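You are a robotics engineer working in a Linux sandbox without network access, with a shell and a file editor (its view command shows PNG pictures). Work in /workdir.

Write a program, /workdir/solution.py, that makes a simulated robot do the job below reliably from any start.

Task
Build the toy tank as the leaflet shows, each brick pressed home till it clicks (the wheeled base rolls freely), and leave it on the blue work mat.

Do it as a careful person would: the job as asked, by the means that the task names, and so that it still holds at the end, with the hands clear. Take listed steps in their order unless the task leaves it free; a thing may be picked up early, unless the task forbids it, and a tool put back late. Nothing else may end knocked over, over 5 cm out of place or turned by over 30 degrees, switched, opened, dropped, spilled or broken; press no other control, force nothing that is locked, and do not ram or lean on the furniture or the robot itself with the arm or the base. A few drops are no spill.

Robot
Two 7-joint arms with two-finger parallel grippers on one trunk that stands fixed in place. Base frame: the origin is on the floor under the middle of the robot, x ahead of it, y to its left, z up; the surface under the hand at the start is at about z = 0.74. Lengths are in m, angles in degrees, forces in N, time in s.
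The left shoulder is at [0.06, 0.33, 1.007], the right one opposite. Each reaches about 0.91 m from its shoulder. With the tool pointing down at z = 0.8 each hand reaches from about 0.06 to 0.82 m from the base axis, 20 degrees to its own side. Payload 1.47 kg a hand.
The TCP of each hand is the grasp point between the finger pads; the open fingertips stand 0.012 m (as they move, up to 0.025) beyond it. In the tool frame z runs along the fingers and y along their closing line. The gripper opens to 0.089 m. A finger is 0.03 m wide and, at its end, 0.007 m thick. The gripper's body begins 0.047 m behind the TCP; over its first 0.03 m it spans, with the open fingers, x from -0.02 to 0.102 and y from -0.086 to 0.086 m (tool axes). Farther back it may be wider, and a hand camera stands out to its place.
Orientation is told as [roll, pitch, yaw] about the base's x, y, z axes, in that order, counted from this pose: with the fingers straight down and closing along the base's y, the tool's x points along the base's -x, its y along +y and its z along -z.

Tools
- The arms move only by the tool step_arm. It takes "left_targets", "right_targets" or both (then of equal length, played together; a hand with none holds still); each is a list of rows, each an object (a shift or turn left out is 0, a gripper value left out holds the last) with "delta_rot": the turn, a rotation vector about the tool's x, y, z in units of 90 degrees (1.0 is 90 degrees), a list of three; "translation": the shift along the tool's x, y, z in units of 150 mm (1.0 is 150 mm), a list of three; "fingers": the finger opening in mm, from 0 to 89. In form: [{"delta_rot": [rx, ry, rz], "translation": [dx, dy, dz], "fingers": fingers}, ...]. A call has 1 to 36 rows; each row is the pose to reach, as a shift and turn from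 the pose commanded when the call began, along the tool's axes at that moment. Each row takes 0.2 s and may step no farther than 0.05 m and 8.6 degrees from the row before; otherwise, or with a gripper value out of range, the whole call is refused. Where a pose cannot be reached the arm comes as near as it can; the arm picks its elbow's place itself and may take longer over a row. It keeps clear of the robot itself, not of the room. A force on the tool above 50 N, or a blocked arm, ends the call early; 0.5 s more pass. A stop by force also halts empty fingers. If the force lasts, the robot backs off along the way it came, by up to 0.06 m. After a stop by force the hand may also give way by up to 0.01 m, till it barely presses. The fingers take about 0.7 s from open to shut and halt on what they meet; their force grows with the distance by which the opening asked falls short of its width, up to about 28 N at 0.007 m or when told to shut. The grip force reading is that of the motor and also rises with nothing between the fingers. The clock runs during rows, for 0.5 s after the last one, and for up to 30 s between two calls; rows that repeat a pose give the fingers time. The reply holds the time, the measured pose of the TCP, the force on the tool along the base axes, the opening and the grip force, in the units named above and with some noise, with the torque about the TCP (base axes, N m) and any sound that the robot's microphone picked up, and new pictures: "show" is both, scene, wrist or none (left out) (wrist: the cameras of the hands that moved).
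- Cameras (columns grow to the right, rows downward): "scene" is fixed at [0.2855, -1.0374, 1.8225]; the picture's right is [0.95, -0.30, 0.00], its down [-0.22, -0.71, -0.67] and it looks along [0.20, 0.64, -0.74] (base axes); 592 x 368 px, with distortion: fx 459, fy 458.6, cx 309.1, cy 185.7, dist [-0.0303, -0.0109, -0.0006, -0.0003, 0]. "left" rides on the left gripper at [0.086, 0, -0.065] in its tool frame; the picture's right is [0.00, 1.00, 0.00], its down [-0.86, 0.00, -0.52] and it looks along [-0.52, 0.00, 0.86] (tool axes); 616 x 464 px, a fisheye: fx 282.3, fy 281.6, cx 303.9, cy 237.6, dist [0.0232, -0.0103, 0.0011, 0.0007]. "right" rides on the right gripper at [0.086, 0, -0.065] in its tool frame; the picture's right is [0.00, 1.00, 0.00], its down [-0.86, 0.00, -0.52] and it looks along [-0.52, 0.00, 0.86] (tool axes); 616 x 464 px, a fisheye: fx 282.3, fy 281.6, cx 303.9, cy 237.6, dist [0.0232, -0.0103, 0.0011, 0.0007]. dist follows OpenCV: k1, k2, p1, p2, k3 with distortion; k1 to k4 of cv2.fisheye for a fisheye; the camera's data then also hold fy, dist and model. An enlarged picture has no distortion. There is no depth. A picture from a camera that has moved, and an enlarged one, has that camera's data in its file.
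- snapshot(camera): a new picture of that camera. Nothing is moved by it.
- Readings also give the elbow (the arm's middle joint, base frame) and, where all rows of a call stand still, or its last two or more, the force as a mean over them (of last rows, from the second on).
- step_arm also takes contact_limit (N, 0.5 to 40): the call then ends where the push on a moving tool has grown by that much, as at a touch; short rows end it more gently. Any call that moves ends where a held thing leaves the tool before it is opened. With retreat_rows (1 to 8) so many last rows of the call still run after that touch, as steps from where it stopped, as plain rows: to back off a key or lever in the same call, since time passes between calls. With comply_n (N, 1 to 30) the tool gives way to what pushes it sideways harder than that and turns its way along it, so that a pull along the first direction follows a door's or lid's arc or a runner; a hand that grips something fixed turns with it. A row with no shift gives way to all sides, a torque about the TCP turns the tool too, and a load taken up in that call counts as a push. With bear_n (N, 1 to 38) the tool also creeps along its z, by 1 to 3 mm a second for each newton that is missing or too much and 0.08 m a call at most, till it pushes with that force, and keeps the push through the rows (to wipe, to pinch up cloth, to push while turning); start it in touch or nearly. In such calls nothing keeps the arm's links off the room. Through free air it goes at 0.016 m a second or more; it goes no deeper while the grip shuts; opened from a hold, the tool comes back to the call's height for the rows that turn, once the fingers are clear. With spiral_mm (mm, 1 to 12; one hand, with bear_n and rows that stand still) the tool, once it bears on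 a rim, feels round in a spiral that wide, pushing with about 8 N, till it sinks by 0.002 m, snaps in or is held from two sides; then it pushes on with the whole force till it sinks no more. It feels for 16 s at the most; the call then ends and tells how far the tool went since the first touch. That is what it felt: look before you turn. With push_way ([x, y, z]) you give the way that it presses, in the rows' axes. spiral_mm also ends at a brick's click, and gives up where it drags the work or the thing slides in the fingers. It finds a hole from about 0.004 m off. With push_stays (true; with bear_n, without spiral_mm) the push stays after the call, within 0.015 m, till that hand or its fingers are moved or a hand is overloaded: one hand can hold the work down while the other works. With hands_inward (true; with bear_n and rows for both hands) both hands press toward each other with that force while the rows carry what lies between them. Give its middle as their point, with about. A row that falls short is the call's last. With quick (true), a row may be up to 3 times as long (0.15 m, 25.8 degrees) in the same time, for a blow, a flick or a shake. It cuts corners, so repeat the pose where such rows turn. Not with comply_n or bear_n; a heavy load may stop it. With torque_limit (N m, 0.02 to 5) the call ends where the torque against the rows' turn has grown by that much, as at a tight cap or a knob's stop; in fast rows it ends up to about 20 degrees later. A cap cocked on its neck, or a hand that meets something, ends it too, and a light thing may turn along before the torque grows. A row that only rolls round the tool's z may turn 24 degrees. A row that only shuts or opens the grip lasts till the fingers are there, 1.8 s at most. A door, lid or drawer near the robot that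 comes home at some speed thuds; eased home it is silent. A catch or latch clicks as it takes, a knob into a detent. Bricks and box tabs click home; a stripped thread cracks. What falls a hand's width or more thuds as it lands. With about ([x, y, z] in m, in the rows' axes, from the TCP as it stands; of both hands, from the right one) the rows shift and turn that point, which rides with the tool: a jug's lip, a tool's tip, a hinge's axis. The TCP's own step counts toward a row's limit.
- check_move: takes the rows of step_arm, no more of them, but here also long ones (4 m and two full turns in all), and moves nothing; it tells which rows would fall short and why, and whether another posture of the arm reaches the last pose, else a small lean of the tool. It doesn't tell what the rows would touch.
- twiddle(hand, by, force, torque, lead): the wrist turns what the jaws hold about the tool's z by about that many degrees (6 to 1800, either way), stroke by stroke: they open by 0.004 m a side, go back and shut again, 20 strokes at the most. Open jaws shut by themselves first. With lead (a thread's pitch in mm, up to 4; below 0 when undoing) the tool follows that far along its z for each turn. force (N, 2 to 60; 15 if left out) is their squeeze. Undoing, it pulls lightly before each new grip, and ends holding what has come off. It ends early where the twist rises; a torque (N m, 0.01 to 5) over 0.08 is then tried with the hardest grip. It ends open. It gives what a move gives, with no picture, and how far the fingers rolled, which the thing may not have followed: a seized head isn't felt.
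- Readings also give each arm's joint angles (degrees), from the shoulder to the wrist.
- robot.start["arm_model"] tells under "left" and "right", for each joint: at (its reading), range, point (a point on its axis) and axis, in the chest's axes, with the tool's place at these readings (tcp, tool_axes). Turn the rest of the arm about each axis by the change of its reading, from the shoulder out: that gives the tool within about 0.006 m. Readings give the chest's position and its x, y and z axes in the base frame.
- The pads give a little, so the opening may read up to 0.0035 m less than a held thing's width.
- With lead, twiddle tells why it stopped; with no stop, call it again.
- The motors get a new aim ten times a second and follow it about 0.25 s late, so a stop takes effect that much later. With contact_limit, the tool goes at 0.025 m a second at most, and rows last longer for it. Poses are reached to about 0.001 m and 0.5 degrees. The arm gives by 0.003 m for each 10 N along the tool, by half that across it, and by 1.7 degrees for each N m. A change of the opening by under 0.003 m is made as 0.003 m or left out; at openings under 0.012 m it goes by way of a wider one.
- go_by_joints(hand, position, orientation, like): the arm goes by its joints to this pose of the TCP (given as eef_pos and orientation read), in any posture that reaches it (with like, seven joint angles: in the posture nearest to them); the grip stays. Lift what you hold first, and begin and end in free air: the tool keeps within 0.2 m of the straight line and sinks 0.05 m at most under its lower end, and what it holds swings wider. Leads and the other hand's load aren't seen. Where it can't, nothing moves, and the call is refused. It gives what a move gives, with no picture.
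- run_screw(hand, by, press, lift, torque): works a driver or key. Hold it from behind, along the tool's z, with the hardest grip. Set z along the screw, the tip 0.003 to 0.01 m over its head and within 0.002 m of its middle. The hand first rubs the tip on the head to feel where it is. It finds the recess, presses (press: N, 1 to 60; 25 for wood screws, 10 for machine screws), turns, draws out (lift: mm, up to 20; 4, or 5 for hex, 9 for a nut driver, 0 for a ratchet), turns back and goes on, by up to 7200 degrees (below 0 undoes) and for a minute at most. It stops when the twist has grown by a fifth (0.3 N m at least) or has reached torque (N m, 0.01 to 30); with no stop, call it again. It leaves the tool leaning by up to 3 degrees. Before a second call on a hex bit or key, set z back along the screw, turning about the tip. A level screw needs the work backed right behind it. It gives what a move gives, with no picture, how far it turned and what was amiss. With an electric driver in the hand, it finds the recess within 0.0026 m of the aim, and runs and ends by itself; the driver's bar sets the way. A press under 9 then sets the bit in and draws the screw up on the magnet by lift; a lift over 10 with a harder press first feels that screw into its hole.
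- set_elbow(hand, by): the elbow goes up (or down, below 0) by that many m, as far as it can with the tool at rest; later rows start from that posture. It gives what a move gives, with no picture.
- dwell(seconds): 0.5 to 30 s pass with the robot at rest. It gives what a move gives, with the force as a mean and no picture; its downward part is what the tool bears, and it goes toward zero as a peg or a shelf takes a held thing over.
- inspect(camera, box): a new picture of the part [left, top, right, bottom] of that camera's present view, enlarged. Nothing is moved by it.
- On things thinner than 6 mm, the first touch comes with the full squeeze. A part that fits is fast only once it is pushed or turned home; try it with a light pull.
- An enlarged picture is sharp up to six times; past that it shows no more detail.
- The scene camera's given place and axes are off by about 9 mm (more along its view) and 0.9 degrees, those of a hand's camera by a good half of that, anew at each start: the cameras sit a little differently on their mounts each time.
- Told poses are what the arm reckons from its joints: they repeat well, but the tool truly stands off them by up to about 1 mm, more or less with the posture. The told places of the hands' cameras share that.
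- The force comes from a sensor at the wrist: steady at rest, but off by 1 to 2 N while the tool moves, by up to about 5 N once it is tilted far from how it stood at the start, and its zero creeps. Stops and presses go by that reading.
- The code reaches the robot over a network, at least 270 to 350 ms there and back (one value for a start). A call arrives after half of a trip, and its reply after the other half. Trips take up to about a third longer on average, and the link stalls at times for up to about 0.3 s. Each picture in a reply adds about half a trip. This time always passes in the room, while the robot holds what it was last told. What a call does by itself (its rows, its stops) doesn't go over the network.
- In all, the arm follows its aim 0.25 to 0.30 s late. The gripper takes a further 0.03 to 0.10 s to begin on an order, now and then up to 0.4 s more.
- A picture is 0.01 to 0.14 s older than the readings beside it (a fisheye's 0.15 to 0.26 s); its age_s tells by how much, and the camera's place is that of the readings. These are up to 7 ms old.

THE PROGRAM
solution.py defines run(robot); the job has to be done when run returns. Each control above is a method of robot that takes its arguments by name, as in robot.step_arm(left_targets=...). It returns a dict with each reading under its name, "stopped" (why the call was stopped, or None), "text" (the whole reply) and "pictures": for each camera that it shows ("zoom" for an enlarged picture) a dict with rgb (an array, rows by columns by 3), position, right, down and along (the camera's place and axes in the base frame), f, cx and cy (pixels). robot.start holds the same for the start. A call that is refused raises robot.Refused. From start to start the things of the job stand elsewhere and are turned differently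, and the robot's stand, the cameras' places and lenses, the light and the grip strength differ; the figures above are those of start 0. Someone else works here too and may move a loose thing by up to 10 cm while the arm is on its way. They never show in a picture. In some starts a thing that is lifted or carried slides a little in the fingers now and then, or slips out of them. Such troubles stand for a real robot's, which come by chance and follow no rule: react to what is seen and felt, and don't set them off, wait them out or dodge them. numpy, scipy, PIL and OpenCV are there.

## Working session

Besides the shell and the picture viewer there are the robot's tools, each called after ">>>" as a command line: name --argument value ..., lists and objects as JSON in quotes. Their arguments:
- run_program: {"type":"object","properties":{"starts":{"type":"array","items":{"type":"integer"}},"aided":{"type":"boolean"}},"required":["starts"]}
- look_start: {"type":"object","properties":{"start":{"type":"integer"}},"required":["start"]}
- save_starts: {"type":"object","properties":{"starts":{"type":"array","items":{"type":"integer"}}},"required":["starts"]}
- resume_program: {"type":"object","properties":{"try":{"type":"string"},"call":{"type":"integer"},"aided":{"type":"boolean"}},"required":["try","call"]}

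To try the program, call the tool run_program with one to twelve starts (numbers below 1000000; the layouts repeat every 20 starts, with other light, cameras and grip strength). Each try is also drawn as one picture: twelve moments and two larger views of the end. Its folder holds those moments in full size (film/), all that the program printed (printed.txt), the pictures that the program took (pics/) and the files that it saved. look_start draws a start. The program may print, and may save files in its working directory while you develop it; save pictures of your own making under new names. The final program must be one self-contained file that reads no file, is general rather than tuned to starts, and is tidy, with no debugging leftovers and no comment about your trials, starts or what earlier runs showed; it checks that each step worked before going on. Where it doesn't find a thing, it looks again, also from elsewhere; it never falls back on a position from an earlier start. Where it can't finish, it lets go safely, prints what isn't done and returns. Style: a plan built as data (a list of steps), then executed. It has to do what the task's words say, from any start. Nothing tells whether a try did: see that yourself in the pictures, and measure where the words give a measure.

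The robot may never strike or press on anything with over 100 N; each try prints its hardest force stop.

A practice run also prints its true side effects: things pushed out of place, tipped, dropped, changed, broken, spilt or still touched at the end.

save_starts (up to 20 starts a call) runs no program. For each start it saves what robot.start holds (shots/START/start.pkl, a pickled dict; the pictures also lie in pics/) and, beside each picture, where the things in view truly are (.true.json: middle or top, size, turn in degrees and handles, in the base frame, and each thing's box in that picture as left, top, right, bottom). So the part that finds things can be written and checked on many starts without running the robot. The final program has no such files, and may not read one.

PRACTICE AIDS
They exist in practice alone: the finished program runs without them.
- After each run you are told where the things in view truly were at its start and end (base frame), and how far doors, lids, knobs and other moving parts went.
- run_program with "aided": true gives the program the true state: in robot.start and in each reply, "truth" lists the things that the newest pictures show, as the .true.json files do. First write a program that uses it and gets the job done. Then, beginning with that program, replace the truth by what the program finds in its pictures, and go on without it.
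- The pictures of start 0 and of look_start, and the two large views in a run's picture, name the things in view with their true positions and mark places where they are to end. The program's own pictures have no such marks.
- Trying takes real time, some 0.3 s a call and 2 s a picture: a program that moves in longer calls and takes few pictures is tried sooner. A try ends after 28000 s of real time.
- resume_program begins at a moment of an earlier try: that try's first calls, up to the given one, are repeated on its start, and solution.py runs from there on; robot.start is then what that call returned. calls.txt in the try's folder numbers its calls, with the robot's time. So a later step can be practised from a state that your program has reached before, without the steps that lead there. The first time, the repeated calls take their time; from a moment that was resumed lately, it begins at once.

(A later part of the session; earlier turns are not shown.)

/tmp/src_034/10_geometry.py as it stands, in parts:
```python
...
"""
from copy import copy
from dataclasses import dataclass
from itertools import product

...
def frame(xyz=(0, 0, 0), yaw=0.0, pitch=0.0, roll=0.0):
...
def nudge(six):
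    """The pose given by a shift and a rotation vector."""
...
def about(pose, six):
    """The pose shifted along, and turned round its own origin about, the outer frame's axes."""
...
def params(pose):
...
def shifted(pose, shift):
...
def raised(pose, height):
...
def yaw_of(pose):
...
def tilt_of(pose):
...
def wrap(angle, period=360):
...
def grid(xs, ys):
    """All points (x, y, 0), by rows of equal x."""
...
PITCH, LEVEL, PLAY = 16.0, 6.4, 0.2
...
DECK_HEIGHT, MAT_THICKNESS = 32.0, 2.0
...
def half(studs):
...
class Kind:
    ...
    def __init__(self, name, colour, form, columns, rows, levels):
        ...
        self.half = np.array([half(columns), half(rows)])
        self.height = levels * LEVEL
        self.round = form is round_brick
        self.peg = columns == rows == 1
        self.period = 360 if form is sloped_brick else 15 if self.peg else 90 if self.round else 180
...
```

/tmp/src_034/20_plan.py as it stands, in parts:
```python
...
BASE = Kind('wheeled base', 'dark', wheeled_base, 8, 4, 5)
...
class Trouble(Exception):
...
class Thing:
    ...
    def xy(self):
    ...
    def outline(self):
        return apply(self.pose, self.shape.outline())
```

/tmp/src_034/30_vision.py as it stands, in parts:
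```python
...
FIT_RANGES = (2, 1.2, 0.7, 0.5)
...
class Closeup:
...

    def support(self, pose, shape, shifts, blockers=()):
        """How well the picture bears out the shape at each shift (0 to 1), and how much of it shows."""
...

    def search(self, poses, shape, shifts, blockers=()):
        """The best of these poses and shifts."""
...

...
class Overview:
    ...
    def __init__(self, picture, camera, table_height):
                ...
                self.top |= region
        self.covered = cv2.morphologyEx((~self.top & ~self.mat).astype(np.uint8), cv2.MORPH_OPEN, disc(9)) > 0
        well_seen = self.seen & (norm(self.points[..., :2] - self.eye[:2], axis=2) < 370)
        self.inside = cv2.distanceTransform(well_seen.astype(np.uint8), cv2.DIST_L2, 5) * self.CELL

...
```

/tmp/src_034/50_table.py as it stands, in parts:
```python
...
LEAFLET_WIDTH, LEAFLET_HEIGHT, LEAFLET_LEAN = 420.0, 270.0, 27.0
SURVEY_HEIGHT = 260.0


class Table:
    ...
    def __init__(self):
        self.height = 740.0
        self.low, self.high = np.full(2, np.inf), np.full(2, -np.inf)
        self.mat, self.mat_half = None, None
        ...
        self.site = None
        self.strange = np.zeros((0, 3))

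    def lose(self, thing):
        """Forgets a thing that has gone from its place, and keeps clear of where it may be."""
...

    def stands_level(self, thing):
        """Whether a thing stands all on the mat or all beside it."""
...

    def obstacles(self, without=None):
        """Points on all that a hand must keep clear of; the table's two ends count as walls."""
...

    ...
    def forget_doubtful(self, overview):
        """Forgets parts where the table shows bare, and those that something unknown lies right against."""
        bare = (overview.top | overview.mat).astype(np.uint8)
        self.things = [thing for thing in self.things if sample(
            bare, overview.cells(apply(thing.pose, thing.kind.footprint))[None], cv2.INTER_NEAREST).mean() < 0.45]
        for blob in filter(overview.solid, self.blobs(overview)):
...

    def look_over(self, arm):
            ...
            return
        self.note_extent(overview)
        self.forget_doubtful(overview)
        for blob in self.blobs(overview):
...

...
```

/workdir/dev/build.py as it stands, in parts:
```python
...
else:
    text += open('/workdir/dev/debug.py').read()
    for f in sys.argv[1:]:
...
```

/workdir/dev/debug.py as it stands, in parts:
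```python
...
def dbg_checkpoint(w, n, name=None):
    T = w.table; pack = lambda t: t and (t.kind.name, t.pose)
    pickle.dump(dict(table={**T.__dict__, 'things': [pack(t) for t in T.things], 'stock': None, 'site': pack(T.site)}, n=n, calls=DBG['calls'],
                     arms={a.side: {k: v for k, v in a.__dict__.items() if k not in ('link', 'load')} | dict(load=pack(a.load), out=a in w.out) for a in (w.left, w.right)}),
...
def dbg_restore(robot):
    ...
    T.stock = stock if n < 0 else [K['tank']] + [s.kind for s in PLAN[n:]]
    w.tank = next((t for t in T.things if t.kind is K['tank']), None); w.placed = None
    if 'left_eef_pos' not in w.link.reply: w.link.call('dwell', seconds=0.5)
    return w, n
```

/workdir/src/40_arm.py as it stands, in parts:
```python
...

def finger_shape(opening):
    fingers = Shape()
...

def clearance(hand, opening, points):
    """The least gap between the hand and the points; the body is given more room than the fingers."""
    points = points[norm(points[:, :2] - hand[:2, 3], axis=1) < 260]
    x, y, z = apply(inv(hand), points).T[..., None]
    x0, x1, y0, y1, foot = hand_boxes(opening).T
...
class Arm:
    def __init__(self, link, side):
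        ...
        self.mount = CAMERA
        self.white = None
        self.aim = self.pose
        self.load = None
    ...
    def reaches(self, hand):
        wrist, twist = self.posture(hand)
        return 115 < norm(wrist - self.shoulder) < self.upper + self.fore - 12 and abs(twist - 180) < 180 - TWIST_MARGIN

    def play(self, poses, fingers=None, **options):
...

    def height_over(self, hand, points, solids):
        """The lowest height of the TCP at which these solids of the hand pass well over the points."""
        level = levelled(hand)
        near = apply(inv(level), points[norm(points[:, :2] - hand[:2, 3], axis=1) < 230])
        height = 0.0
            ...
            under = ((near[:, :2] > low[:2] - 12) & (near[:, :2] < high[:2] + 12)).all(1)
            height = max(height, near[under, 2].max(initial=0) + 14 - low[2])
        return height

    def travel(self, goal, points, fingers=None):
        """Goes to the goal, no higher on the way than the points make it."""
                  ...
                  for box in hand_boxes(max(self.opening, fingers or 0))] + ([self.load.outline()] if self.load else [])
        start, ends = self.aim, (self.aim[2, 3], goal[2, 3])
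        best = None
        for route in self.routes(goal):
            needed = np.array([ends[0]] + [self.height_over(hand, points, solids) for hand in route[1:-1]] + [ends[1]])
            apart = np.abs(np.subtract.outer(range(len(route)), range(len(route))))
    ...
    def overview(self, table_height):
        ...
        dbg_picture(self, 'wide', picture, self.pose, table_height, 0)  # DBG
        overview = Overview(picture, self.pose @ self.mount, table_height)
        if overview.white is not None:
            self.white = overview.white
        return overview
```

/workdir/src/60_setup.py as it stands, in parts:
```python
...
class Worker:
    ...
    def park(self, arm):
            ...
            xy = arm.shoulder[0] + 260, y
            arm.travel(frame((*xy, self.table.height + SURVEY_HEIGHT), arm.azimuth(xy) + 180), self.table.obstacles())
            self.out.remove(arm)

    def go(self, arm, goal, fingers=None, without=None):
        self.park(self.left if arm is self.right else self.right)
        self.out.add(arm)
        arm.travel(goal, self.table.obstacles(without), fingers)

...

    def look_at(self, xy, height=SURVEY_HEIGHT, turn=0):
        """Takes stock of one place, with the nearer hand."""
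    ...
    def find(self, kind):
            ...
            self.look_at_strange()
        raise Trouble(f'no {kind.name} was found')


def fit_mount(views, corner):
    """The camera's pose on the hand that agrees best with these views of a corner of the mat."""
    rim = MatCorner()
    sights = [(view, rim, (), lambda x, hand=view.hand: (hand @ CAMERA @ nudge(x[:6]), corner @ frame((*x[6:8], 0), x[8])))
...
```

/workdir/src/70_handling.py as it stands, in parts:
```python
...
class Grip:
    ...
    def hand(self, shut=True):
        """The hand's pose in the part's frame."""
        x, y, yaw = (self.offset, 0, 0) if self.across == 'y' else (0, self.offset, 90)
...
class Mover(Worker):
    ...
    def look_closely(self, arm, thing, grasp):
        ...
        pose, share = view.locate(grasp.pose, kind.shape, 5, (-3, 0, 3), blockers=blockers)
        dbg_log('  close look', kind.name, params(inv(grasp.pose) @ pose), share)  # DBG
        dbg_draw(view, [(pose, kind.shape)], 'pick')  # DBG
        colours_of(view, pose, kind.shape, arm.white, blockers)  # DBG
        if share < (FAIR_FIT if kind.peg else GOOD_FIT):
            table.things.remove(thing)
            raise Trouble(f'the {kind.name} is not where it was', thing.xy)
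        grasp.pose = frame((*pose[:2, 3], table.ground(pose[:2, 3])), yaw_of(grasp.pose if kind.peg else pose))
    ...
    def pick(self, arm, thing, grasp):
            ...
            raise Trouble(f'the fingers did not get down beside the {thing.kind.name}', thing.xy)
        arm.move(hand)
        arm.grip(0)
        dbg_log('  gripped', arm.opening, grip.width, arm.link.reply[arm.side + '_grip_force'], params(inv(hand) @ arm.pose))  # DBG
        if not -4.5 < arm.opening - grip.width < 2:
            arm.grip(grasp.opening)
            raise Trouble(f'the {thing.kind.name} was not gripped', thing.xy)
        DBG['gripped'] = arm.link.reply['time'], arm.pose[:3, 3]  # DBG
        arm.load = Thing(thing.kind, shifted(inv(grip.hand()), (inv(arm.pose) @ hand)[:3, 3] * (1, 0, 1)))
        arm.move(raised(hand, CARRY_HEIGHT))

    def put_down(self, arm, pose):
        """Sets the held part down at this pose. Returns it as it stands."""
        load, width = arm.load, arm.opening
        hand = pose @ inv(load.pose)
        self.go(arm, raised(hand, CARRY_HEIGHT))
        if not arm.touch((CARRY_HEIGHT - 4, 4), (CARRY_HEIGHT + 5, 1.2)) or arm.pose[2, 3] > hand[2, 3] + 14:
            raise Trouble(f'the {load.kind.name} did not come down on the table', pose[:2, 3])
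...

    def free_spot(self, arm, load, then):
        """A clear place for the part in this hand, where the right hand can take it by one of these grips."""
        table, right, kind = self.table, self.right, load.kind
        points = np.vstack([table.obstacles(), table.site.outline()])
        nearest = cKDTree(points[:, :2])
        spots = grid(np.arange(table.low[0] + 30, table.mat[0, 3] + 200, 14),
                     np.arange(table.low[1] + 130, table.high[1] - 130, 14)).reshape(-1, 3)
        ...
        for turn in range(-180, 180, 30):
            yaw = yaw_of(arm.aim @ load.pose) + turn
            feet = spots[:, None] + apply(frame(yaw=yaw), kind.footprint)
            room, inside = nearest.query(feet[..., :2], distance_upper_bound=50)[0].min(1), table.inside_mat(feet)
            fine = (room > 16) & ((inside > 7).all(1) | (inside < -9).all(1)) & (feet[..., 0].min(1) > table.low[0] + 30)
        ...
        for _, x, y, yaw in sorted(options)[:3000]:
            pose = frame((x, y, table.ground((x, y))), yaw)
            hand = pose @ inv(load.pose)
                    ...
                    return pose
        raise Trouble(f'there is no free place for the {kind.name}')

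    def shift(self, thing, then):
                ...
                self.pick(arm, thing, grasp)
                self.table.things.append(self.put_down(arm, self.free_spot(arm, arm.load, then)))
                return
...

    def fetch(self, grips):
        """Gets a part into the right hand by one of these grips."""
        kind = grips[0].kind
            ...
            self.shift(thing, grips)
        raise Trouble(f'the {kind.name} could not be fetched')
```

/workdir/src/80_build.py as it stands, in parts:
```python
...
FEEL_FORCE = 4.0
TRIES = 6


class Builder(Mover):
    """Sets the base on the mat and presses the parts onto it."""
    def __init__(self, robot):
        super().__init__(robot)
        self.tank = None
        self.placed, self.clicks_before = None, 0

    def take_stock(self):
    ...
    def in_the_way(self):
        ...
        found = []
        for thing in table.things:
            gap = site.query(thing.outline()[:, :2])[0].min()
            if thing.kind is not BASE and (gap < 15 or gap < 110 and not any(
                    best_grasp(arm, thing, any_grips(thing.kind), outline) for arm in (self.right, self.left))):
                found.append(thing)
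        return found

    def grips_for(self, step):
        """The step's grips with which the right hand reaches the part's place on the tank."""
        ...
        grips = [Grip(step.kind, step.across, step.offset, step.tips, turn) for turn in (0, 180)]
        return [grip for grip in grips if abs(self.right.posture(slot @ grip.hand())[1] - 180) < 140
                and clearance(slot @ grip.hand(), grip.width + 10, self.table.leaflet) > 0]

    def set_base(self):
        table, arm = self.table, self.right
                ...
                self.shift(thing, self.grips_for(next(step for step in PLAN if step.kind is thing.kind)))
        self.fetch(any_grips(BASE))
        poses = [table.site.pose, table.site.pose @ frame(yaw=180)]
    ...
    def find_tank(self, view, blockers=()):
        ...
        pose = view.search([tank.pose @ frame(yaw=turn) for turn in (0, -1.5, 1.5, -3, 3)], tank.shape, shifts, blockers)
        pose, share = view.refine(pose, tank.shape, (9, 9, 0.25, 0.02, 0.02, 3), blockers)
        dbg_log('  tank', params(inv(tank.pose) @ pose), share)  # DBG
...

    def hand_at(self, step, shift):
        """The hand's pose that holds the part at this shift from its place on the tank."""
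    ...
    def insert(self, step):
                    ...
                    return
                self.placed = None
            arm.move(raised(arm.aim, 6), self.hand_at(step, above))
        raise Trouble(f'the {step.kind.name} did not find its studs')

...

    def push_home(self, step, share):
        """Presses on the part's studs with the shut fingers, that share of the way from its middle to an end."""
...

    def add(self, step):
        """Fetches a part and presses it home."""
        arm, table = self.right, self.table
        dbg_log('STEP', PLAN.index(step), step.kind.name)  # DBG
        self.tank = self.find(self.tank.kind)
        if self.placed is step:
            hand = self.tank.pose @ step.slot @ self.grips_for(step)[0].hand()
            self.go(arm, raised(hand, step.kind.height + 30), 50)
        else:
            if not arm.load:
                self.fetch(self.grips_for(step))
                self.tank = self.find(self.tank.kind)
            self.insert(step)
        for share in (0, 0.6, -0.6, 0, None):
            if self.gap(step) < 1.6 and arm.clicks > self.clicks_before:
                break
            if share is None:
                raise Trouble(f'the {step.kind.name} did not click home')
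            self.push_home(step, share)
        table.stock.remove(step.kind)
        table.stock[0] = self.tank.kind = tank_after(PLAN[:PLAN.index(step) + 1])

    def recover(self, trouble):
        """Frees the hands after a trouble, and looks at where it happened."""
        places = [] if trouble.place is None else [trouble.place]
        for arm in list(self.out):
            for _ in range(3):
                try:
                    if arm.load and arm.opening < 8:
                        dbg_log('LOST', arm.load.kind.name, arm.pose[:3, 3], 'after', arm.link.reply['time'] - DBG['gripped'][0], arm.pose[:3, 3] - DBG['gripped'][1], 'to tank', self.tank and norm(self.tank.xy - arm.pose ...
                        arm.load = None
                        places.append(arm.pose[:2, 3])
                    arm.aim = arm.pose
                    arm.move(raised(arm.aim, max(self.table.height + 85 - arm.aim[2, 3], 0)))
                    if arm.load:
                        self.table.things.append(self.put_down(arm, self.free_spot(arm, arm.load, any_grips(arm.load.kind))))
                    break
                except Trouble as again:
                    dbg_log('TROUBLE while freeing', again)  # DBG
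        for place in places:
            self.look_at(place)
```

```bash
cd /workdir && python - <<'EOF'
import sys; sys.path.insert(0,'dev'); from ed import *
f='30_vision.py'
sub(f,'''        self.covered = cv2.morphologyEx((~self.top & ~self.mat).astype(np.uint8), cv2.MORPH_OPEN, disc(9)) > 0
''','''        self.bare = cv2.morphologyEx((self.top | self.mat).astype(np.uint8), cv2.MORPH_OPEN, disc(9))
        self.covered = cv2.morphologyEx(1 - self.bare, cv2.MORPH_OPEN, disc(9)) > 0
''')
between(f,'''    def support(self''','''    def search(self''','''    def map_edges(self, scale, blur):
        gx, gy = (g * scale for g in gradients(self.rgb, max(1.0, blur * scale)))
        self.tensor = np.dstack([(gx * gx).sum(2), 2 * (gx * gy).sum(2), (gy * gy).sum(2)])

    def discount(self, pose, shape):
        """Wipes the edges that a known thing accounts for from the edge map."""
        _, pixels, normals, _ = self.edges(pose, shape)
        if len(pixels) >= 10:
            offsets, sure = self.match(pixels, normals, 3)
            for pixel in pixels[(np.abs(offsets) < 1.5) & (sure > 0.3)]:
                cv2.circle(self.tensor, pixel.round().astype(int).tolist(), round(1.2 * self.scale(pose)), (0, 0, 0), -1)

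    def support(self, pose, shape, shifts, blockers=(), tilts=np.eye(3)[None]):
        """How well the picture bears out the shape at each shift and tilt (0 to 1), and how much of it shows."""
        if self.tensor is None:
            self.map_edges(self.scale(pose), 0.45)
        points, _, normals, weights = self.edges(pose, shape, blockers)
        if len(points) < 10:
            return np.zeros(len(shifts)), 0.0
        some = np.random.RandomState(0).permutation(len(points))[:300]
        axes = (self.camera[:3, :3].T @ tilts @ pose[:3, :3]).astype(np.float32)
        places = apply(inv(self.camera), pose[:3, 3] + shifts).astype(np.float32)
        near = points[some].astype(np.float32) @ axes.transpose(0, 2, 1) + places[:, None]
        nx, ny = normals[some].T.astype(np.float32)
        tensor = sample(self.tensor, self.pixels(near), cv2.INTER_NEAREST)
        edge = np.sqrt(np.maximum((tensor * np.c_[nx * nx, nx * ny, ny * ny]).sum(2), 0))
        return (edge / (edge + 0.3)) @ weights[some] / weights[some].sum(), weights.sum()

''')
f='50_table.py'
sub(f,'''        bare = (overview.top | overview.mat).astype(np.uint8)
''','')
sub(f,"            bare, overview.cells(","            overview.bare, overview.cells(")
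sub(f,'''        self.strange = np.zeros((0, 3))
''','''        self.strange = np.zeros((0, 3))
        self.dropped = {}
''')
between(f,'''    def stands_level(''','''    def obstacles(''','''    def stands(self, thing):
        """Whether a thing stands upright, and on nothing but the table or the mat."""
        return tilt_of(thing.pose) < 5 and thing.pose[2, 3] < self.height + MAT_THICKNESS + 2.5

    def stands_level(self, thing):
        """Whether a thing stands all on the mat or all beside it."""
        inside = self.inside_mat(thing.feet())
        return inside.min() > -3 or inside.max() < -1.5

    def relief(self, corner, count):
        """The heights of the table and of the known things, on a square grid that begins at this corner."""
        steps = np.arange(count) * RELIEF_CELL
        heights = self.ground(grid(steps, steps) + (*corner, 0)).astype(np.float32)
        pieces = [apply(thing.pose, piece) for thing in self.things for piece in thing.shape.pieces]
        for piece in sorted(pieces, key=lambda piece: piece[:, 2].max()):
            cells = ((piece[:, :2] - corner) / RELIEF_CELL).round().astype(np.int32)
            cv2.fillConvexPoly(heights, cv2.convexHull(cells[:, ::-1].copy()), piece[:, 2].max())
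        return heights

    def strange_spots(self):
        """The middles of the patches that could not be made out, the biggest first."""
        points, spots = self.strange[:, :2], []
        while len(points):
            crowds = cKDTree(points).query_ball_point(points, 50, return_length=True)
            near = norm(points - points[crowds.argmax()], axis=1) < 70
            spots.append(points[near].mean(0))
            points = points[~near]
        return spots

''')
f='20_plan.py'
sub(f,'''        return apply(self.pose, self.shape.outline())
''','''        return apply(self.pose, self.shape.outline())

    def feet(self):
        points = self.shape.outline()
        return apply(self.pose, points[points[:, 2] < 0.5])
''')
f='10_geometry.py'
sub(f,'''        self.height = levels * LEVEL
''','''        self.height = levels * LEVEL
        self.middle = np.array([0, 0, self.height / 2])
''')
f='40_arm.py'
sub(f,'''    points = points[norm(points[:, :2] - hand[:2, 3], axis=1) < 260]
''','''    points = points[norm(points[:, :2] - hand[:2, 3] - 120 * hand[:2, 2], axis=1) < 260]
''')
sub(f,'''def finger_shape(''','''def hand_solids(opening):
    """The corners of the lower ends of the hand's columns."""
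    return [np.stack(np.meshgrid((x0, x1), (y0, y1), (foot, foot + max(foot, 40))), -1).reshape(-1, 3)
            for x0, x1, y0, y1, foot in hand_boxes(opening)]


def finger_shape(''')
sub(f,'''        return 115 < norm(wrist - self.shoulder) < self.upper + self.fore - 12 and abs(twist - 180) < 180 - TWIST_MARGIN
''','''        leans_back = hand[:2, 2] @ (self.shoulder[:2] - hand[:2, 3]) / self.distance(hand[:2, 3])
        return (115 < norm(wrist - self.shoulder) < self.upper + self.fore - 12
                and abs(twist - 180) < 180 - TWIST_MARGIN and leans_back < 0.6)
''')
sub(f,'''    def height_over(self, hand, points, solids):
        """The lowest height of the TCP at which these solids of the hand pass well over the points."""''','''    def height_over(self, hand, points, floor, solids):
        """The lowest height of the TCP at which these solids of the hand pass well over the floor and the points."""''')
sub(f,'''points[norm(points[:, :2] - hand[:2, 3], axis=1) < 230])''','''points[norm(points[:, :2] - hand[:2, 3] - 100 * hand[:2, 2], axis=1) < 230])''')
sub(f,"max(initial=0) + 14","max(initial=floor) + 14")
between(f,'''    def travel(''','''        start, ends =''','''    def travel(self, goal, points, floor, fingers=None):
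        """Goes to the goal, no higher on the way than the points make it."""
        solids = hand_solids(max(self.opening, fingers or 0)) + ([self.load.outline()] if self.load else [])
''')
sub(f,"self.height_over(hand, points, solids)","self.height_over(hand, points, floor, solids)")
sub(f,'''        self.white = None
''','')
between(f,'''        overview = Overview(picture''',None,'''        return Overview(picture, self.pose @ self.mount, table_height)
''')
f='60_setup.py'
sub(f,'''            arm.travel(frame((*xy, self.table.height + SURVEY_HEIGHT), arm.azimuth(xy) + 180), self.table.obstacles())
''','''            goal = frame((*xy, self.table.height + SURVEY_HEIGHT), arm.azimuth(xy) + 180)
            arm.travel(goal, self.table.obstacles(), self.table.height)
''')
sub(f,"def go(self, arm, goal, fingers=None, without=None)","def go(self, arm, goal, fingers=None)")
sub(f,"arm.travel(goal, self.table.obstacles(without), fingers)","arm.travel(goal, self.table.obstacles(), self.table.height, fingers)")
between(f,'''    def look_at(self''','''

def fit_mount''','''    def look_from(self, xy, height, turn=0):
        """Holds the nearer hand over a place, and returns it."""
        arm = self.left if xy[1] > self.table.mat[1, 3] + 170 and xy[1] > 0 else self.right
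        self.hover(arm, xy, (90 if arm is self.left else -90) + turn, height)
        return arm

    def look_at(self, xy, height=SURVEY_HEIGHT):
        """Takes stock of one place."""
        self.table.look_over(self.look_from(xy, height))

    def look_at_strange(self):
        """Looks from nearby at what could not be made out."""
        visited = []
        for _ in range(5):
            for spot in [spot for spot in self.table.strange_spots() if all(norm(spot - old) > 60 for old in visited)][:1]:
                visited.append(spot)
                self.look_at(spot, 190)
''')
f='70_handling.py'
sub(f,'''        colours_of(view, pose, kind.shape, arm.white, blockers)  # DBG
''','')
between(f,'''    def free_spot(''','''        table, right, kind''','''    def free_spot(self, arm, then=(), rest=np.eye(4)):
        """A clear place to rest the held part, where the right hand can then take it by one of these grips."""
        load = arm.load
''')
sub(f,'''            yaw = yaw_of(arm.aim @ load.pose) + turn
            feet = spots[:, None] + apply(frame(yaw=yaw), kind.footprint)
''','''            yaw = yaw_of(arm.aim @ load.pose @ inv(rest)) + turn
            feet = spots[:, None] + apply(frame(yaw=yaw) @ rest, kind.footprint + kind.middle)
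''')
between(f,'''            pose = frame((x, y, table.ground((x, y))), yaw)''','''        raise Trouble(f'there is no free''','''            pose = frame((x, y, table.ground((x, y))), yaw) @ rest
            hand = pose @ inv(load.pose)
            wrist, twist = arm.posture(hand)
            if (arm.reaches(hand) and arm.reaches(raised(hand, LOOK_HEIGHT)) and abs(twist - 180) < 155
                    and tall.query(wrist[:2])[0] > 120 and clearance(hand, arm.opening + 12, points) > 6):
                grasp = best_grasp(right, Thing(kind, pose), then, points)
                if not then or grasp and grasp.merit > 2.5:
                    return pose
''')
sub(f,"        nearest = cKDTree(points[:, :2])\n","        nearest, tall = cKDTree(points[:, :2]), cKDTree(points[points[:, 2] > table.height + 150, :2])\n")
sub(f,"self.free_spot(arm, arm.load, then)","self.free_spot(arm, then)")
between(f,'''
    def fetch(self''',None,'')
EOF
cat > src/75_strays.py <<'EOF'


# ---------------------------------------------------------------------------------- dropped parts

HUNT_RADIUS, RELIEF_CELL = 54.0, 1.5
SLOPES = np.array(sorted(np.linspace(-0.7, 0.7, 29), key=abs), np.float32)
QUARTER_TURNS = [nudge((0, 0, 0, *turn)) for turn in Rotation.create_group('O').as_rotvec(degrees=True)]


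def lying_poses(kind):
    """The part on each of its faces and at all headings, with its middle at the origin."""
    sides = [frame(pitch=90) @ frame(yaw=spin) for spin in np.arange(0, kind.period, 22.5 if kind.round else 90)]
    step = np.degrees(2.4 / norm([*kind.half, kind.height / 2]))
    for face, period in [(frame(), kind.period), (frame(roll=180), kind.period)] + [(side, 360) for side in sides]:
        for yaw in np.arange(0, period, step):
            yield face @ frame(-kind.middle), frame(yaw=yaw)


def settle(relief, cells, points, heading):
    """How high and how tilted a solid through these points comes to rest, with its middle over each cell."""
    points = points[np.argsort(points[:, 2])]
    feet = points[np.unique((points[:, :2] / 4).round(), axis=0, return_index=True)[1]].astype(np.float32)
    under = cells[:, None] + (apply(heading, feet)[:, :2] / RELIEF_CELL).round().astype(int)
    gaps = relief[under[..., 0], under[..., 1]] - feet[:, 2]
    slopes = np.zeros((len(cells), 2), np.float32)
    uneven = np.flatnonzero(np.ptp(gaps + feet[:, 2], axis=1) > 1)
    longer = np.ptp(feet[:, :2], axis=0).argmax()
    for axis in (longer, 1 - longer, longer):
        level = gaps[uneven] + slopes[uneven, axis, None] * feet[:, axis]
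        slopes[uneven, axis] = SLOPES[np.argmin([(level - slope * feet[:, axis]).max(1) for slope in SLOPES], 0)]
        gaps[uneven] = level - slopes[uneven, axis, None] * feet[:, axis]
    turns = np.c_[np.arctan(slopes[:, 1]), -np.arctan(slopes[:, 0]), np.zeros(len(cells))] @ heading[:3, :3].T
    return gaps.max(1), Rotation.from_rotvec(turns).as_matrix()


def fit_loose(view, thing, blockers, ranges):
    """The pose nearby that fits a part which may lie any way, and the share of its edges that were found."""
    middle, back = thing.pose @ frame(thing.kind.middle), frame(-thing.kind.middle)
    camera = view.camera
    x, share = adjust([(view, thing.shape, blockers, lambda x: (camera, about(middle, x) @ back))], (5, 5, 1.2, 4, 4, 5), ranges)
    return about(middle, x) @ back, share


def find_stray(view, table, kind, xy):
    """A part of this kind that has come to rest any way up, on the table or on known things, near a place; or None."""
    view.map_edges(view.scale(frame((*xy, table.height + 20))), 0.7)
    blockers = [(view.locate(pose, shape, 4)[0], shape) for pose, shape in table.neighbours(xy)]
    for pose, shape in blockers:
        view.discount(pose, shape)
    span = int((HUNT_RADIUS + 75) / RELIEF_CELL)
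    relief = table.relief(xy - span * RELIEF_CELL, 2 * span + 1)
    cells = grid(range(-span, span), range(-span, span)).reshape(-1, 3)[:, :2].astype(int)
    cells = cells[norm(cells, axis=1) < HUNT_RADIUS / RELIEF_CELL]
    guesses = []
    for face, heading in lying_poses(kind):
        heights, tilts = settle(relief, cells + span, apply(face, kind.shape.outline()), heading)
        pose = shifted(heading @ face, (*xy, np.median(heights)))
        origins = np.c_[xy + cells * RELIEF_CELL, heights] + tilts @ (heading @ face)[:3, 3]
        scores, shown = view.support(pose, kind.shape, origins - pose[:3, 3], tilts=tilts)
        best = scores.argmax()
        pose[:3, :3], pose[:3, 3] = tilts[best] @ pose[:3, :3], origins[best]
        guesses.append(((scores[best] - 0.15) * shown ** 0.5, Thing(kind, pose)))
    found, merit = None, 0
    for score, guess in sorted(guesses, key=lambda guess: -guess[0])[:30]:
        pose, share = fit_loose(view, guess, blockers, (3, 2, *FIT_RANGES))
        fresh, shown = view.support(pose, kind.shape, np.zeros((1, 3)), blockers)
        dbg_log('    stray %.2f share %.2f fresh %.2f shown %.0f' % (score, share, fresh[0], shown), apply(pose, kind.middle), pose[2, :3], params(inv(guess.pose) @ pose))  # DBG
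        if share > 0.55 and fresh[0] > 0.2 and (share - 0.45) * shown > merit:
            if kind.colour in [*colours_of(view, pose, kind.shape, table.white, blockers), None]:
                found, merit = Thing(kind, pose), (share - 0.45) * shown
    dbg_draw(view, [(found.pose, kind.shape)] * bool(found) if found else [(max(guesses, key=lambda g: g[0])[1].pose, kind.shape)] + blockers[:1], 'stray')  # DBG
    return found


@dataclass
class Turning:
    """A way to take a part as it lies, and to set it down with the same or another face up."""
    hold: np.ndarray        # the hand's pose in the part's frame
    width: float
    rest: np.ndarray        # the part's pose when set down at the origin
    merit: float


def turns_to_upright(kind, up):
    """How many quarter turns in the hand it takes until a part stands, when this axis of it points up."""
    if abs(up[2]) > 0.7:
        return 0 if up[2] > 0 else 3
    return 1 if 2 * kind.half @ np.abs(up[1::-1]) < WIDEST - 20 else 2


def lowest(hand, width):
    """How low the fingertips reach, or the hand's body with some room round it."""
    corners = np.vstack(hand_solids(width))
    return (apply(hand, corners)[:, 2] - 5 * (corners[:, 2] > 30)).min()


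def turnings(thing, floor):
    """The ways to bring a part nearer to standing on the table that keep the hand off the floor, the best first."""
    kind, outline, ways = thing.kind, thing.shape.outline(), []
    spin = np.degrees(np.arctan2(thing.pose[2, 1], thing.pose[2, 0]))
    spins = [0] if not kind.round else [spin] if abs(thing.pose[2, 2]) < 0.7 else [0, 30, 60]
    for box in (frame(yaw=spin) @ quarter for spin in spins for quarter in QUARTER_TURNS):
        points = apply(inv(box), outline)
        low, high = points.min(0), points.max(0)
        width = high[1] - low[1]
        if (thing.pose @ box)[2, 2] < 0.7 or width > WIDEST - 20:
            continue
        faces = [points[np.abs(points[:, 1] - y) < 0.3] for y in (low[1], high[1])]
        topples = np.degrees(np.arctan2(high[2] - low[2], high[0] - low[0]))
        for turn in [0, 90] + [90 - lean for lean in (10, 20, 30) if lean + 18 < topples]:
            rest = frame(pitch=turn) @ inv(box) @ frame(-kind.middle)
            rest = raised(rest, -apply(rest, outline)[:, 2].min())
            left = turns_to_upright(kind, -box[:3, 0] if turn else box[:3, 2])
            if turn and left >= turns_to_upright(kind, box[:3, 2]):
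                continue
            for pitch, x, z in product((-27, -20, -10, 0, 10, 20), np.linspace(low[0] - 8, high[0] + 8, 15),
                                       np.arange(max(low[2], high[2] - 24), high[2], 1.5)):
                tips = frame((x, (low[1] + high[1]) / 2, z), pitch=pitch)
                hold = box @ tips @ frame((0, 0, finger_depth(width)))
                bite = min(face[np.abs(face[:, 0]) < FINGER_HALF_WIDTH - 1, 2].max(initial=0)
                           for face in (apply(inv(tips), face) for face in faces))
                if bite > 2.5 and lowest(thing.pose @ hold, width) > floor + 0.7 and lowest(rest @ hold, width) > 0.7:
                    lever = norm(apply(inv(box @ tips), kind.middle) - (0, 0, 4))
                    ease = min(bite, 9) - lever / 10 - -turn % 90 / 10 - (abs(pitch) + abs(pitch + turn)) / 40
                    ways.append(Turning(hold, width, rest, ease - 30 * left))
    return sorted(ways, key=lambda way: -way.merit)


class Finder(Mover):
    """Finds the parts, also those that have been moved or dropped, and gets them into the right hand."""

    def hunt(self, kind, xy, turn):
        table = self.table
        arm = self.look_from(xy, 140, turn)
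        view = arm.closeup((*xy, table.height + 20), HUNT_RADIUS + kind.half.max() + 15)
        thing = find_stray(view, table, kind, xy)
        dbg_log('  hunt', kind.name, xy, turn, thing and params(thing.pose))  # DBG
        if thing:
            table.things.append(thing)

    def searches(self, kind):
        """Looks for a kind of part in ever more places, and pauses after each look."""
        table = self.table
        yield
        if kind in table.dropped:
            place = table.dropped[kind]
            spots = sorted(table.strange_spots(), key=lambda spot: norm(spot - place))
            for turn, spot in product((0, 150), [spot for spot in spots[:2] if norm(spot - place) < 170] + [place]):
                yield self.hunt(kind, spot, turn)
        yield self.look_at_strange()
        for shift, turn in ((-40, 60), 0), ((40, -50), 150), ((0, 110), 80):
            table.things = [thing for thing in table.things if not thing.kind.model]
            yield self.survey(shift)
            yield self.look_at_strange()
            tanks = [apply(thing.pose, (x, 0, 0))[:2] for thing in table.things if not thing.kind.model for x in (-45, 45)]
            for spot in table.strange_spots()[:4] + tanks * (kind in table.dropped):
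                yield self.hunt(kind, spot, turn)

    def find(self, kind):
        """Accounts for all things of this kind. Returns one that has to be stood up, or else the handiest."""
        table, found = self.table, []
        for _ in self.searches(kind):
            found = [thing for thing in table.things if thing.kind is kind]
            if len(found) == table.stock.count(kind):
                break
        if not found:
            raise Trouble(f'no {kind.name} was found')
        return min(found, key=lambda thing: (table.stands(thing), self.right.distance(thing.xy)))

    def turning_for(self, thing):
        """A hand, and a way for it to take a part that does not stand on the table."""
        table = self.table
        others = table.obstacles(thing)
        others = others[norm(others[:, :2] - thing.xy, axis=1) < 330]
        points = np.vstack([others, thing.outline()])
        for way in turnings(thing, table.ground(thing.outline()).max()):
            hand = thing.pose @ way.hold
            for arm in sorted((self.left, self.right), key=lambda arm: arm.distance(thing.xy)):
                if (arm.reaches(hand) and arm.reaches(raised(hand, LOOK_HEIGHT)) and clearance(hand, way.width, others) > 1
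                        and all(clearance(raised(hand, up), way.width + 12, points) > 1 for up in (0, 8, 16, 30))):
                    return arm, way
        table.things.remove(thing)
        raise Trouble(f'the {thing.kind.name} cannot be gripped as it lies', thing.xy)

    def stand_up(self, thing):
        """Takes a part from where it fell, and sets it on a free spot: upright, or a quarter turn nearer to that."""
        table, kind = self.table, thing.kind
        arm, way = self.turning_for(thing)
        dbg_log('stand up', arm.side, kind.name, way.width, way.merit, 'pick', params(thing.pose @ way.hold), 'put', params(way.rest @ way.hold), 'up', way.rest[2, :3])  # DBG
        self.go(arm, raised(thing.pose @ way.hold, LOOK_HEIGHT), way.width + 12)
        table.things.remove(thing)
        table.dropped[kind] = thing.xy
        view = arm.closeup(apply(thing.pose, kind.middle), norm(kind.half) + 22)
        blockers = table.neighbours(thing.xy)
        steps = np.arange(-5, 5.1)
        start = view.search([thing.pose], kind.shape, grid(steps, steps).reshape(-1, 3), blockers)
        pose, share = fit_loose(view, Thing(kind, start), blockers, FIT_RANGES)
        dbg_log('  close look', params(inv(thing.pose) @ pose), share)  # DBG
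        dbg_draw(view, [(pose, kind.shape)], 'pick')  # DBG
        if share < FAIR_FIT:
            raise Trouble(f'the {kind.name} is not where it was', thing.xy)
        hand = shifted(thing.pose @ way.hold, apply(pose, kind.middle) - apply(thing.pose, kind.middle))
        arm.move(raised(hand, LOOK_HEIGHT), raised(hand, 30))
        if arm.touch((22, 3), (30, 1.2)):
            if arm.pose[2, 3] > hand[2, 3] + 3:
                raise Trouble(f'the fingers did not get down beside the {kind.name}', thing.xy)
            arm.move(raised(arm.aim, 0.7))
        self.take_hold(arm, Thing(kind, inv(arm.pose) @ hand @ inv(way.hold)), way.width)
        pose = self.free_spot(arm, rest=way.rest)
        self.put_down(arm, pose)
        table.strange = np.vstack([table.strange, Thing(kind, pose).outline()[::10]])
        table.dropped[kind] = apply(pose, kind.middle)[:2]
        self.look_at(table.dropped[kind], 190)

    def fetch(self, grips):
        """Gets a part into the right hand by one of these grips."""
        table, kind = self.table, grips[0].kind
        for _ in range(8):
            thing = self.find(kind)
            if not table.stands(thing):
                self.stand_up(thing)
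                continue
            table.dropped.pop(kind, None)
            grasp = self.grasp_for(self.right, thing, grips)
            if grasp and (kind is BASE or table.stands_level(thing)):
                dbg_log('fetch', kind.name, thing.xy, grasp.grip.turn, grasp.opening, grasp.merit)  # DBG
                self.pick(self.right, thing, grasp)
                return
            self.shift(thing, grips)
        raise Trouble(f'the {kind.name} could not be fetched')
EOF
python - <<'EOF'
import sys; sys.path.insert(0,'dev'); from ed import *
f='70_handling.py'
between(f,'''        arm.move(hand)
        arm.grip(0)''','''    def put_down(''','''        arm.move(hand)
        self.take_hold(arm, Thing(thing.kind, shifted(inv(grip.hand()), (inv(arm.pose) @ hand)[:3, 3] * (1, 0, 1))), grip.width)

    def take_hold(self, arm, load, width):
        """Shuts the fingers on a thing, given with its pose in the hand, and lifts it."""
        opening = arm.opening
        arm.grip(0)
        dbg_log('  gripped', arm.opening, width, arm.link.reply[arm.side + '_grip_force'], params(inv(arm.aim) @ arm.pose))  # DBG
        if not -4.5 < arm.opening - width < 2:
            arm.grip(opening)
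            raise Trouble(f'the {load.kind.name} was not gripped', arm.pose[:2, 3])
        DBG['gripped'] = arm.link.reply['time'], arm.pose[:3, 3]  # DBG
        arm.load = load
        arm.move(raised(arm.aim, CARRY_HEIGHT))

''')
f='50_table.py'
sub(f,'''        self.note_extent(overview)
        self.forget_doubtful''','''        self.white = overview.white
        self.note_extent(overview)
        self.forget_doubtful''')
sub(f,"        self.height = 740.0\n","        self.height, self.white = 740.0, None\n")
sub(f,"SURVEY_HEIGHT = 260.0\n","SURVEY_HEIGHT, RELIEF_CELL = 260.0, 1.5\n")
sub('75_strays.py',"HUNT_RADIUS, RELIEF_CELL = 54.0, 1.5","HUNT_RADIUS = 54.0")
EOF
grep -n "arm.pose) @ hand" src/70_handling.py
```

```text
129:        self.take_hold(arm, Thing(thing.kind, shifted(inv(grip.hand()), (inv(arm.pose) @ hand)[:3, 3] * (1, 0, 1))), grip.width)
```

```bash
cd /workdir && python - <<'EOF'
import sys; sys.path.insert(0,'dev'); from ed import *
f='70_handling.py'
between(f,'''        self.take_hold(arm, Thing(thing.kind, shifted''','''    def put_down(''','''        self.take_hold(arm, thing.kind, hand, grip.hand(), grip.width)
        arm.move(raised(hand, CARRY_HEIGHT))

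    def take_hold(self, arm, kind, hand, hold, width):
        """Shuts the fingers on a part. The pose that the hand should have is given in the room and in the part's frame."""
        opening = arm.opening
        arm.grip(0)
        dbg_log('  gripped', arm.opening, width, arm.link.reply[arm.side + '_grip_force'], params(inv(hand) @ arm.pose))  # DBG
        if not -4.5 < arm.opening - width < 2:
            arm.grip(opening)
            raise Trouble(f'the {kind.name} was not gripped', hand[:2, 3])
        DBG['gripped'] = arm.link.reply['time'], arm.pose[:3, 3]  # DBG
        arm.load = Thing(kind, shifted(inv(hold), (inv(arm.pose) @ hand)[:3, 3] * (1, 0, 1)))

''')
sub(f,'''        load = arm.load
        table, right, kind = self.table, self.right, load.kind
''','''        table, right, load, kind = self.table, self.right, arm.load, arm.load.kind
        if lowest(rest @ inv(load.pose), arm.opening) < -6:
            raise Trouble(f'the {kind.name} cannot be set down as it is held')
''')
f='40_arm.py'
sub(f,'''def finger_shape(''','''def lowest(hand, opening):
    """How low the fingertips reach, or the hand's body with some room round it."""
    corners = np.vstack(hand_solids(opening))
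    return (apply(hand, corners)[:, 2] - 5 * (corners[:, 2] > 30)).min()


def finger_shape(''')
f='75_strays.py'
between(f,'''def lowest(''','''def turnings(''','')
sub(f,'''    blockers = [(view.locate(pose, shape, 4)[0], shape) for pose, shape in table.neighbours(xy)]
    for pose, shape in blockers:
        view.discount(pose, shape)
''','''    for thing in table.things:
        pose, share = view.locate(thing.pose, thing.shape, 8)
        if share > 0.5:
            thing.pose = pose
    blockers = table.neighbours(xy)
    for pose, shape in blockers:
        view.discount(pose, shape)
''')
sub(f,'''        self.take_hold(arm, Thing(kind, inv(arm.pose) @ hand @ inv(way.hold)), way.width)
''','''        self.take_hold(arm, kind, hand, way.hold, way.width)
        arm.move(raised(hand, CARRY_HEIGHT))
''')
between(f,'''    def fetch(self''','''            grasp = self.grasp_for(self.right''','''    def standing(self, kind):
        """The handiest thing of this kind, once all of them stand on the table."""
        for _ in range(6):
            thing = self.find(kind)
            if self.table.stands(thing):
                self.table.dropped.pop(kind, None)
                return thing
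            self.stand_up(thing)
        raise Trouble(f'the {kind.name} could not be stood up')

    def fetch(self, grips):
        """Gets a part into the right hand by one of these grips."""
        table, kind = self.table, grips[0].kind
        for _ in range(5):
            thing = self.standing(kind)
''')
f='80_build.py'
sub(f,"TRIES = 6","TRIES = 8")
sub(f,'''        self.tank = None
        self.placed, self.clicks_before = None, 0
''','''        self.tank, self.done = None, []
        self.placed, self.clicks_before = None, 0
''')
sub(f,"class Builder(Mover)","class Builder(Finder)")
sub(f,"if thing.kind is not BASE and (gap < 15","if thing.kind.model and thing.kind is not BASE and (gap < 15")
between(f,'''        return [grip for grip in grips if abs(self.right.posture''','''    def set_base(''','''        grips = [grip for grip in grips if abs(self.right.posture(slot @ grip.hand())[1] - 180) < 140
                 and clearance(slot @ grip.hand(), grip.width + 10, self.table.leaflet) > 0]
        if not grips:
            raise Trouble(f'the hand does not reach the place of the {step.kind.name}')
        return grips

    def clear_site(self):
        for _ in range(8):
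            for thing in self.in_the_way()[:1]:
                self.shift(thing, self.grips_for(next(step for step in PLAN if step.kind is thing.kind)))

''')
between(f,'''        for _ in range(8):
            for thing in self.in_the_way()[:1]:
                self.shift(thing, self.grips_for(next(step for step in PLAN if step.kind is thing.kind)))
        self.fetch(''','''        self.fetch(any''','''        self.clear_site()
''')
between(f,'''        pose, share = view.refine(pose, tank.shape, (9, 9, 0.25''','''    def hand_at(''','''        level = self.table.stands_level(tank)
        pose, share = view.refine(pose, tank.shape, (9, 9, 0.25, 0.02, 0.02, 3) if level else (9, 9, 1, 1, 1, 3), blockers)
        dbg_log('  tank', params(inv(tank.pose) @ pose), share)  # DBG
        if share < 0.5:
            self.table.lose(tank)
            raise Trouble('the tank is not where it was', tank.xy)
        tank.pose = frame((*pose[:2, 3], self.table.ground(pose[:2, 3])), yaw_of(pose)) if level else pose

''')
sub(f,'''            self.placed = None
            raise Trouble(f'the {step.kind.name} is not in its place', tank.xy)
''','''            self.give_up_on(step, 'is not in its place')
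''')
sub(f,'''    def push_home(''','''    def give_up_on(self, step, why):
        """Counts a part that was put on the tank as dropped there."""
        self.placed = None
        place = self.table.dropped[step.kind] = (self.tank.pose @ step.slot)[:2, 3]
        raise Trouble(f'the {step.kind.name} {why}', place)

    def push_home(''')
between(f,'''    def add(self''',None,'''    def add(self, step):
        """Fetches a part and presses it home."""
        arm, table = self.right, self.table
        dbg_log('STEP', PLAN.index(step), step.kind.name)  # DBG
        self.tank = self.find(self.tank.kind)
        if self.placed:
            hand = self.tank.pose @ step.slot @ self.grips_for(step)[0].hand()
            self.go(arm, raised(hand, step.kind.height + 30), 50)
        else:
            if not arm.load:
                self.bring_back()
                self.fetch(self.grips_for(step))
                self.tank = self.find(self.tank.kind)
            self.insert(step)
        for share in (0, 0.6, -0.6, 0, None):
            if self.gap(step) < 1.6 and arm.clicks > self.clicks_before:
                break
            if share is None:
                self.give_up_on(step, 'did not click home')
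            self.push_home(step, share)
        self.placed, self.clicks_before = None, arm.clicks
        self.done.append(step)
        table.stock.remove(step.kind)
        table.stock[0] = self.tank.kind = tank_after(self.done)

    def on_mat(self):
        return self.table.inside_mat(self.tank.feet()).min() > 0

    def reach_down(self, kind, pose, hold, width):
        """Takes hold of the tank, or of a part on it, which is at this pose in the tank's frame."""
        arm, tank = self.right, self.tank
        self.go(arm, raised(tank.pose @ pose @ hold, LOOK_HEIGHT), width + 9)
        self.find_tank(arm.closeup(apply(tank.pose, (0, 0, 50)), 90))
        hand = tank.pose @ pose @ hold
        arm.move(raised(hand, 30))
        if not arm.grope(hand) and arm.pose[2, 3] > hand[2, 3] + 2.5:
            raise Trouble(f'the fingers did not get down beside the {kind.name}', tank.xy)
        self.take_hold(arm, kind, hand, hold, width)

    def bring_back(self):
        """Carries the tank back to its site if it has been moved, and there is something to hold it by."""
        arm, table, site = self.right, self.table, self.table.site
        off = params(inv(self.tank.pose) @ site.pose)
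        if self.on_mat() and abs(off[1]) < 30 and abs(wrap(off[5], 180)) < 20:
            return
        if abs(off[5]) > 90:
            site.pose = site.pose @ frame(yaw=180)
        self.clear_site()
        tank = self.tank = self.find(self.tank.kind)
        holds = [(grip.hand(), grip.width) for grip in any_grips(BASE)]
        for step, turn in product(reversed(self.done), (0, 180)):
            if not step.kind.peg:
                grip = Grip(step.kind, step.across, step.offset, step.tips + 1, turn)
                holds.append((step.slot @ grip.hand(), grip.width))
        for hold, width in holds:
            hands = tank.pose @ hold, site.pose @ hold
            if (all(map(arm.reaches, hands)) and clearance(hands[0], width + 9, table.obstacles()) > 0.9
                    and clearance(hands[1], width + 9, table.obstacles(tank)) > 3):
                dbg_log('bring back', off, params(hold), width)  # DBG
                self.reach_down(tank.kind, frame(), hold, width)
                table.things.remove(tank)
                arm.move(raised(arm.aim, CARRY_HEIGHT))
                self.tank = self.put_down(arm, site.pose)
                table.things.append(self.tank)
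                return

    def finish(self):
        """Makes sure that the tank stands on the mat, and takes the hand away."""
        self.look_at(self.tank.xy)
        self.tank = self.find(self.tank.kind)
        if not self.on_mat():
            self.bring_back()
            raise Trouble('the tank was not on the mat')
        self.park(self.right)

    def free_hand(self, arm):
        """Lifts a hand clear, and sets down what it holds. A part that is on its studs is left there."""
        table = self.table
        arm.ease()
        if arm.load and arm.opening < 8:
            dbg_log('LOST', arm.load.kind.name, arm.pose[:3, 3], 'after', arm.link.reply['time'] - DBG['gripped'][0], arm.pose[:3, 3] - DBG['gripped'][1], 'to tank', self.tank and norm(self.tank.xy - arm.pose[:2, 3]))  # DBG
            table.dropped[arm.load.kind], arm.load = arm.pose[:2, 3], None
        if arm.load and self.placed:
            arm.load = None
            arm.grip(arm.opening + 9)
        arm.move(raised(arm.aim, np.clip(table.height + 150 - arm.aim[2, 3], 0, 55)))
        if arm.load:
            table.things.append(self.put_down(arm, self.free_spot(arm)))

    def let_go(self, arm):
        """Frees a hand. If its part cannot be carried off, that is lowered and let go where it is."""
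        for _ in range(3):
            with suppress(Trouble):
                return self.free_hand(arm)
        if arm.load:
            arm.touch((arm.aim[2, 3] - self.table.height, 4))
            self.table.dropped[arm.load.kind], arm.load = arm.pose[:2, 3], None
            arm.grip(arm.opening + 12)
            self.free_hand(arm)

    def regrip(self, thing):
        """Takes up the next part again if it lies at its place, and leaves it if it sticks. Tells whether it lay there."""
        arm, kind = self.right, thing.kind
        if self.tank is None or [step.kind for step in PLAN[len(self.done):][:1]] != [kind]:
            return False
        step, self.tank = PLAN[len(self.done)], self.find(self.tank.kind)
        off = inv(self.tank.pose @ step.slot) @ thing.pose
        twist = 0 if kind.peg else wrap(yaw_of(off), kind.period)
        if norm(off[:2, 3]) > 3 or off[2, 3] > 8 or tilt_of(off) > 6 or abs(twist) > 5:
            return False
        dbg_log('regrip', params(off))  # DBG
        grip = self.grips_for(step)[0]
        self.table.things = [other for other in self.table.things if other is not thing]
        self.reach_down(kind, step.slot @ frame(off[:3, 3], twist), grip.hand(), grip.width)
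        del self.table.dropped[kind]
        self.placed = step
        if self.holds_fast(step):
            self.free_hand(arm)
        else:
            self.placed = None
            arm.move(raised(arm.aim, SIGHT_HEIGHT - 10))
        return True

    def recover(self, trouble):
        """Frees the hands after a trouble, looks at where it happened, and gathers what was dropped."""
        for arm in list(self.out):
            self.let_go(arm)
        for place in [place for place in (trouble.place, *self.table.dropped.values()) if place is not None]:
            self.look_at(place)
        for kind in list(self.table.dropped):
            if not self.regrip(self.find(kind)):
                self.standing(kind)

    def attempt(self, job):
        """Does a job, and tries again after each trouble. Returns the last trouble if it is not done."""
        trouble = None
        for _ in range(TRIES):
            try:
                if trouble:
                    self.recover(trouble)
                job()
                return None
            except Trouble as new:
                trouble = new
            except (ValueError, cv2.error) as error:
                dbg_log('ERROR', __import__('traceback').format_exc())  # DBG
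                trouble = Trouble(f'a picture could not be made out ({error})')
            dbg_log('TROUBLE', trouble)  # DBG
        return trouble


def run(robot):
    builder = Builder(robot)
    jobs = [('find the table, the mat and the leaflet', builder.get_bearings),
            ('find the parts', builder.take_stock),
            ('set the wheeled base on the mat', builder.set_base),
            *[(f'press on a {step.kind.name} (picture {step.panel})', partial(builder.add, step)) for step in PLAN],
            ('leave the tank on the mat', builder.finish)]
    for number, (_, job) in enumerate(jobs):
        dbg_checkpoint(builder, number - 3) if number > 1 else None  # DBG
        trouble = builder.attempt(job)
        if trouble:
            for arm in list(builder.out):
                with suppress(Trouble):
                    builder.let_go(arm)
                    builder.park(arm)
            print(f'Stopped, because {trouble}. Not done:', *[what for what, _ in jobs[number:]], sep='\\n  ')
            dbg_log('GAVE UP', trouble)  # DBG
            return
    print(f'The tank stands on the mat, and all {len(PLAN)} parts clicked home.')
''')
f='10_geometry.py'
sub(f,'''from copy import copy
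from dataclasses import dataclass
''','''from contextlib import suppress
from copy import copy
from dataclasses import dataclass
from functools import partial
''')
import re
p='/workdir/dev/debug.py'; s=open(p).read()
s=s.replace("w.placed = None\n","w.placed = None; w.done = PLAN[:max(n, 0)]; w.clicks_before = w.right.clicks; T.dropped = {}\n")
s=s.replace("'stock': None,","'stock': None, 'dropped': {},")
open(p,'w').write(s)
EOF
cat > dev/t_go.py <<'EOF'
run_all = run
def run(robot):
    if 'CK' not in globals(): return run_all(robot)
    w, n = dbg_restore(robot)
    jobs = ([w.set_base] if n < 0 else []) + [partial(w.add, s) for s in PLAN[max(n, 0):]] + [w.finish]
    for job in jobs:
        t = w.attempt(job)
        if t: dbg_log('GAVE UP', t); return
EOF
python dev/build.py dev/t_go.py && python -m pyflakes solution.py 2>/dev/null | head; python dev/build.py final && wc -l solution.py; python -c "import pyflakes" 
```

```text
2168 solution.pyTraceback (most recent call last):
  File "<string>", line 1, in <module>
    import pyflakes
ModuleNotFoundError: No module named 'pyflakes'
```

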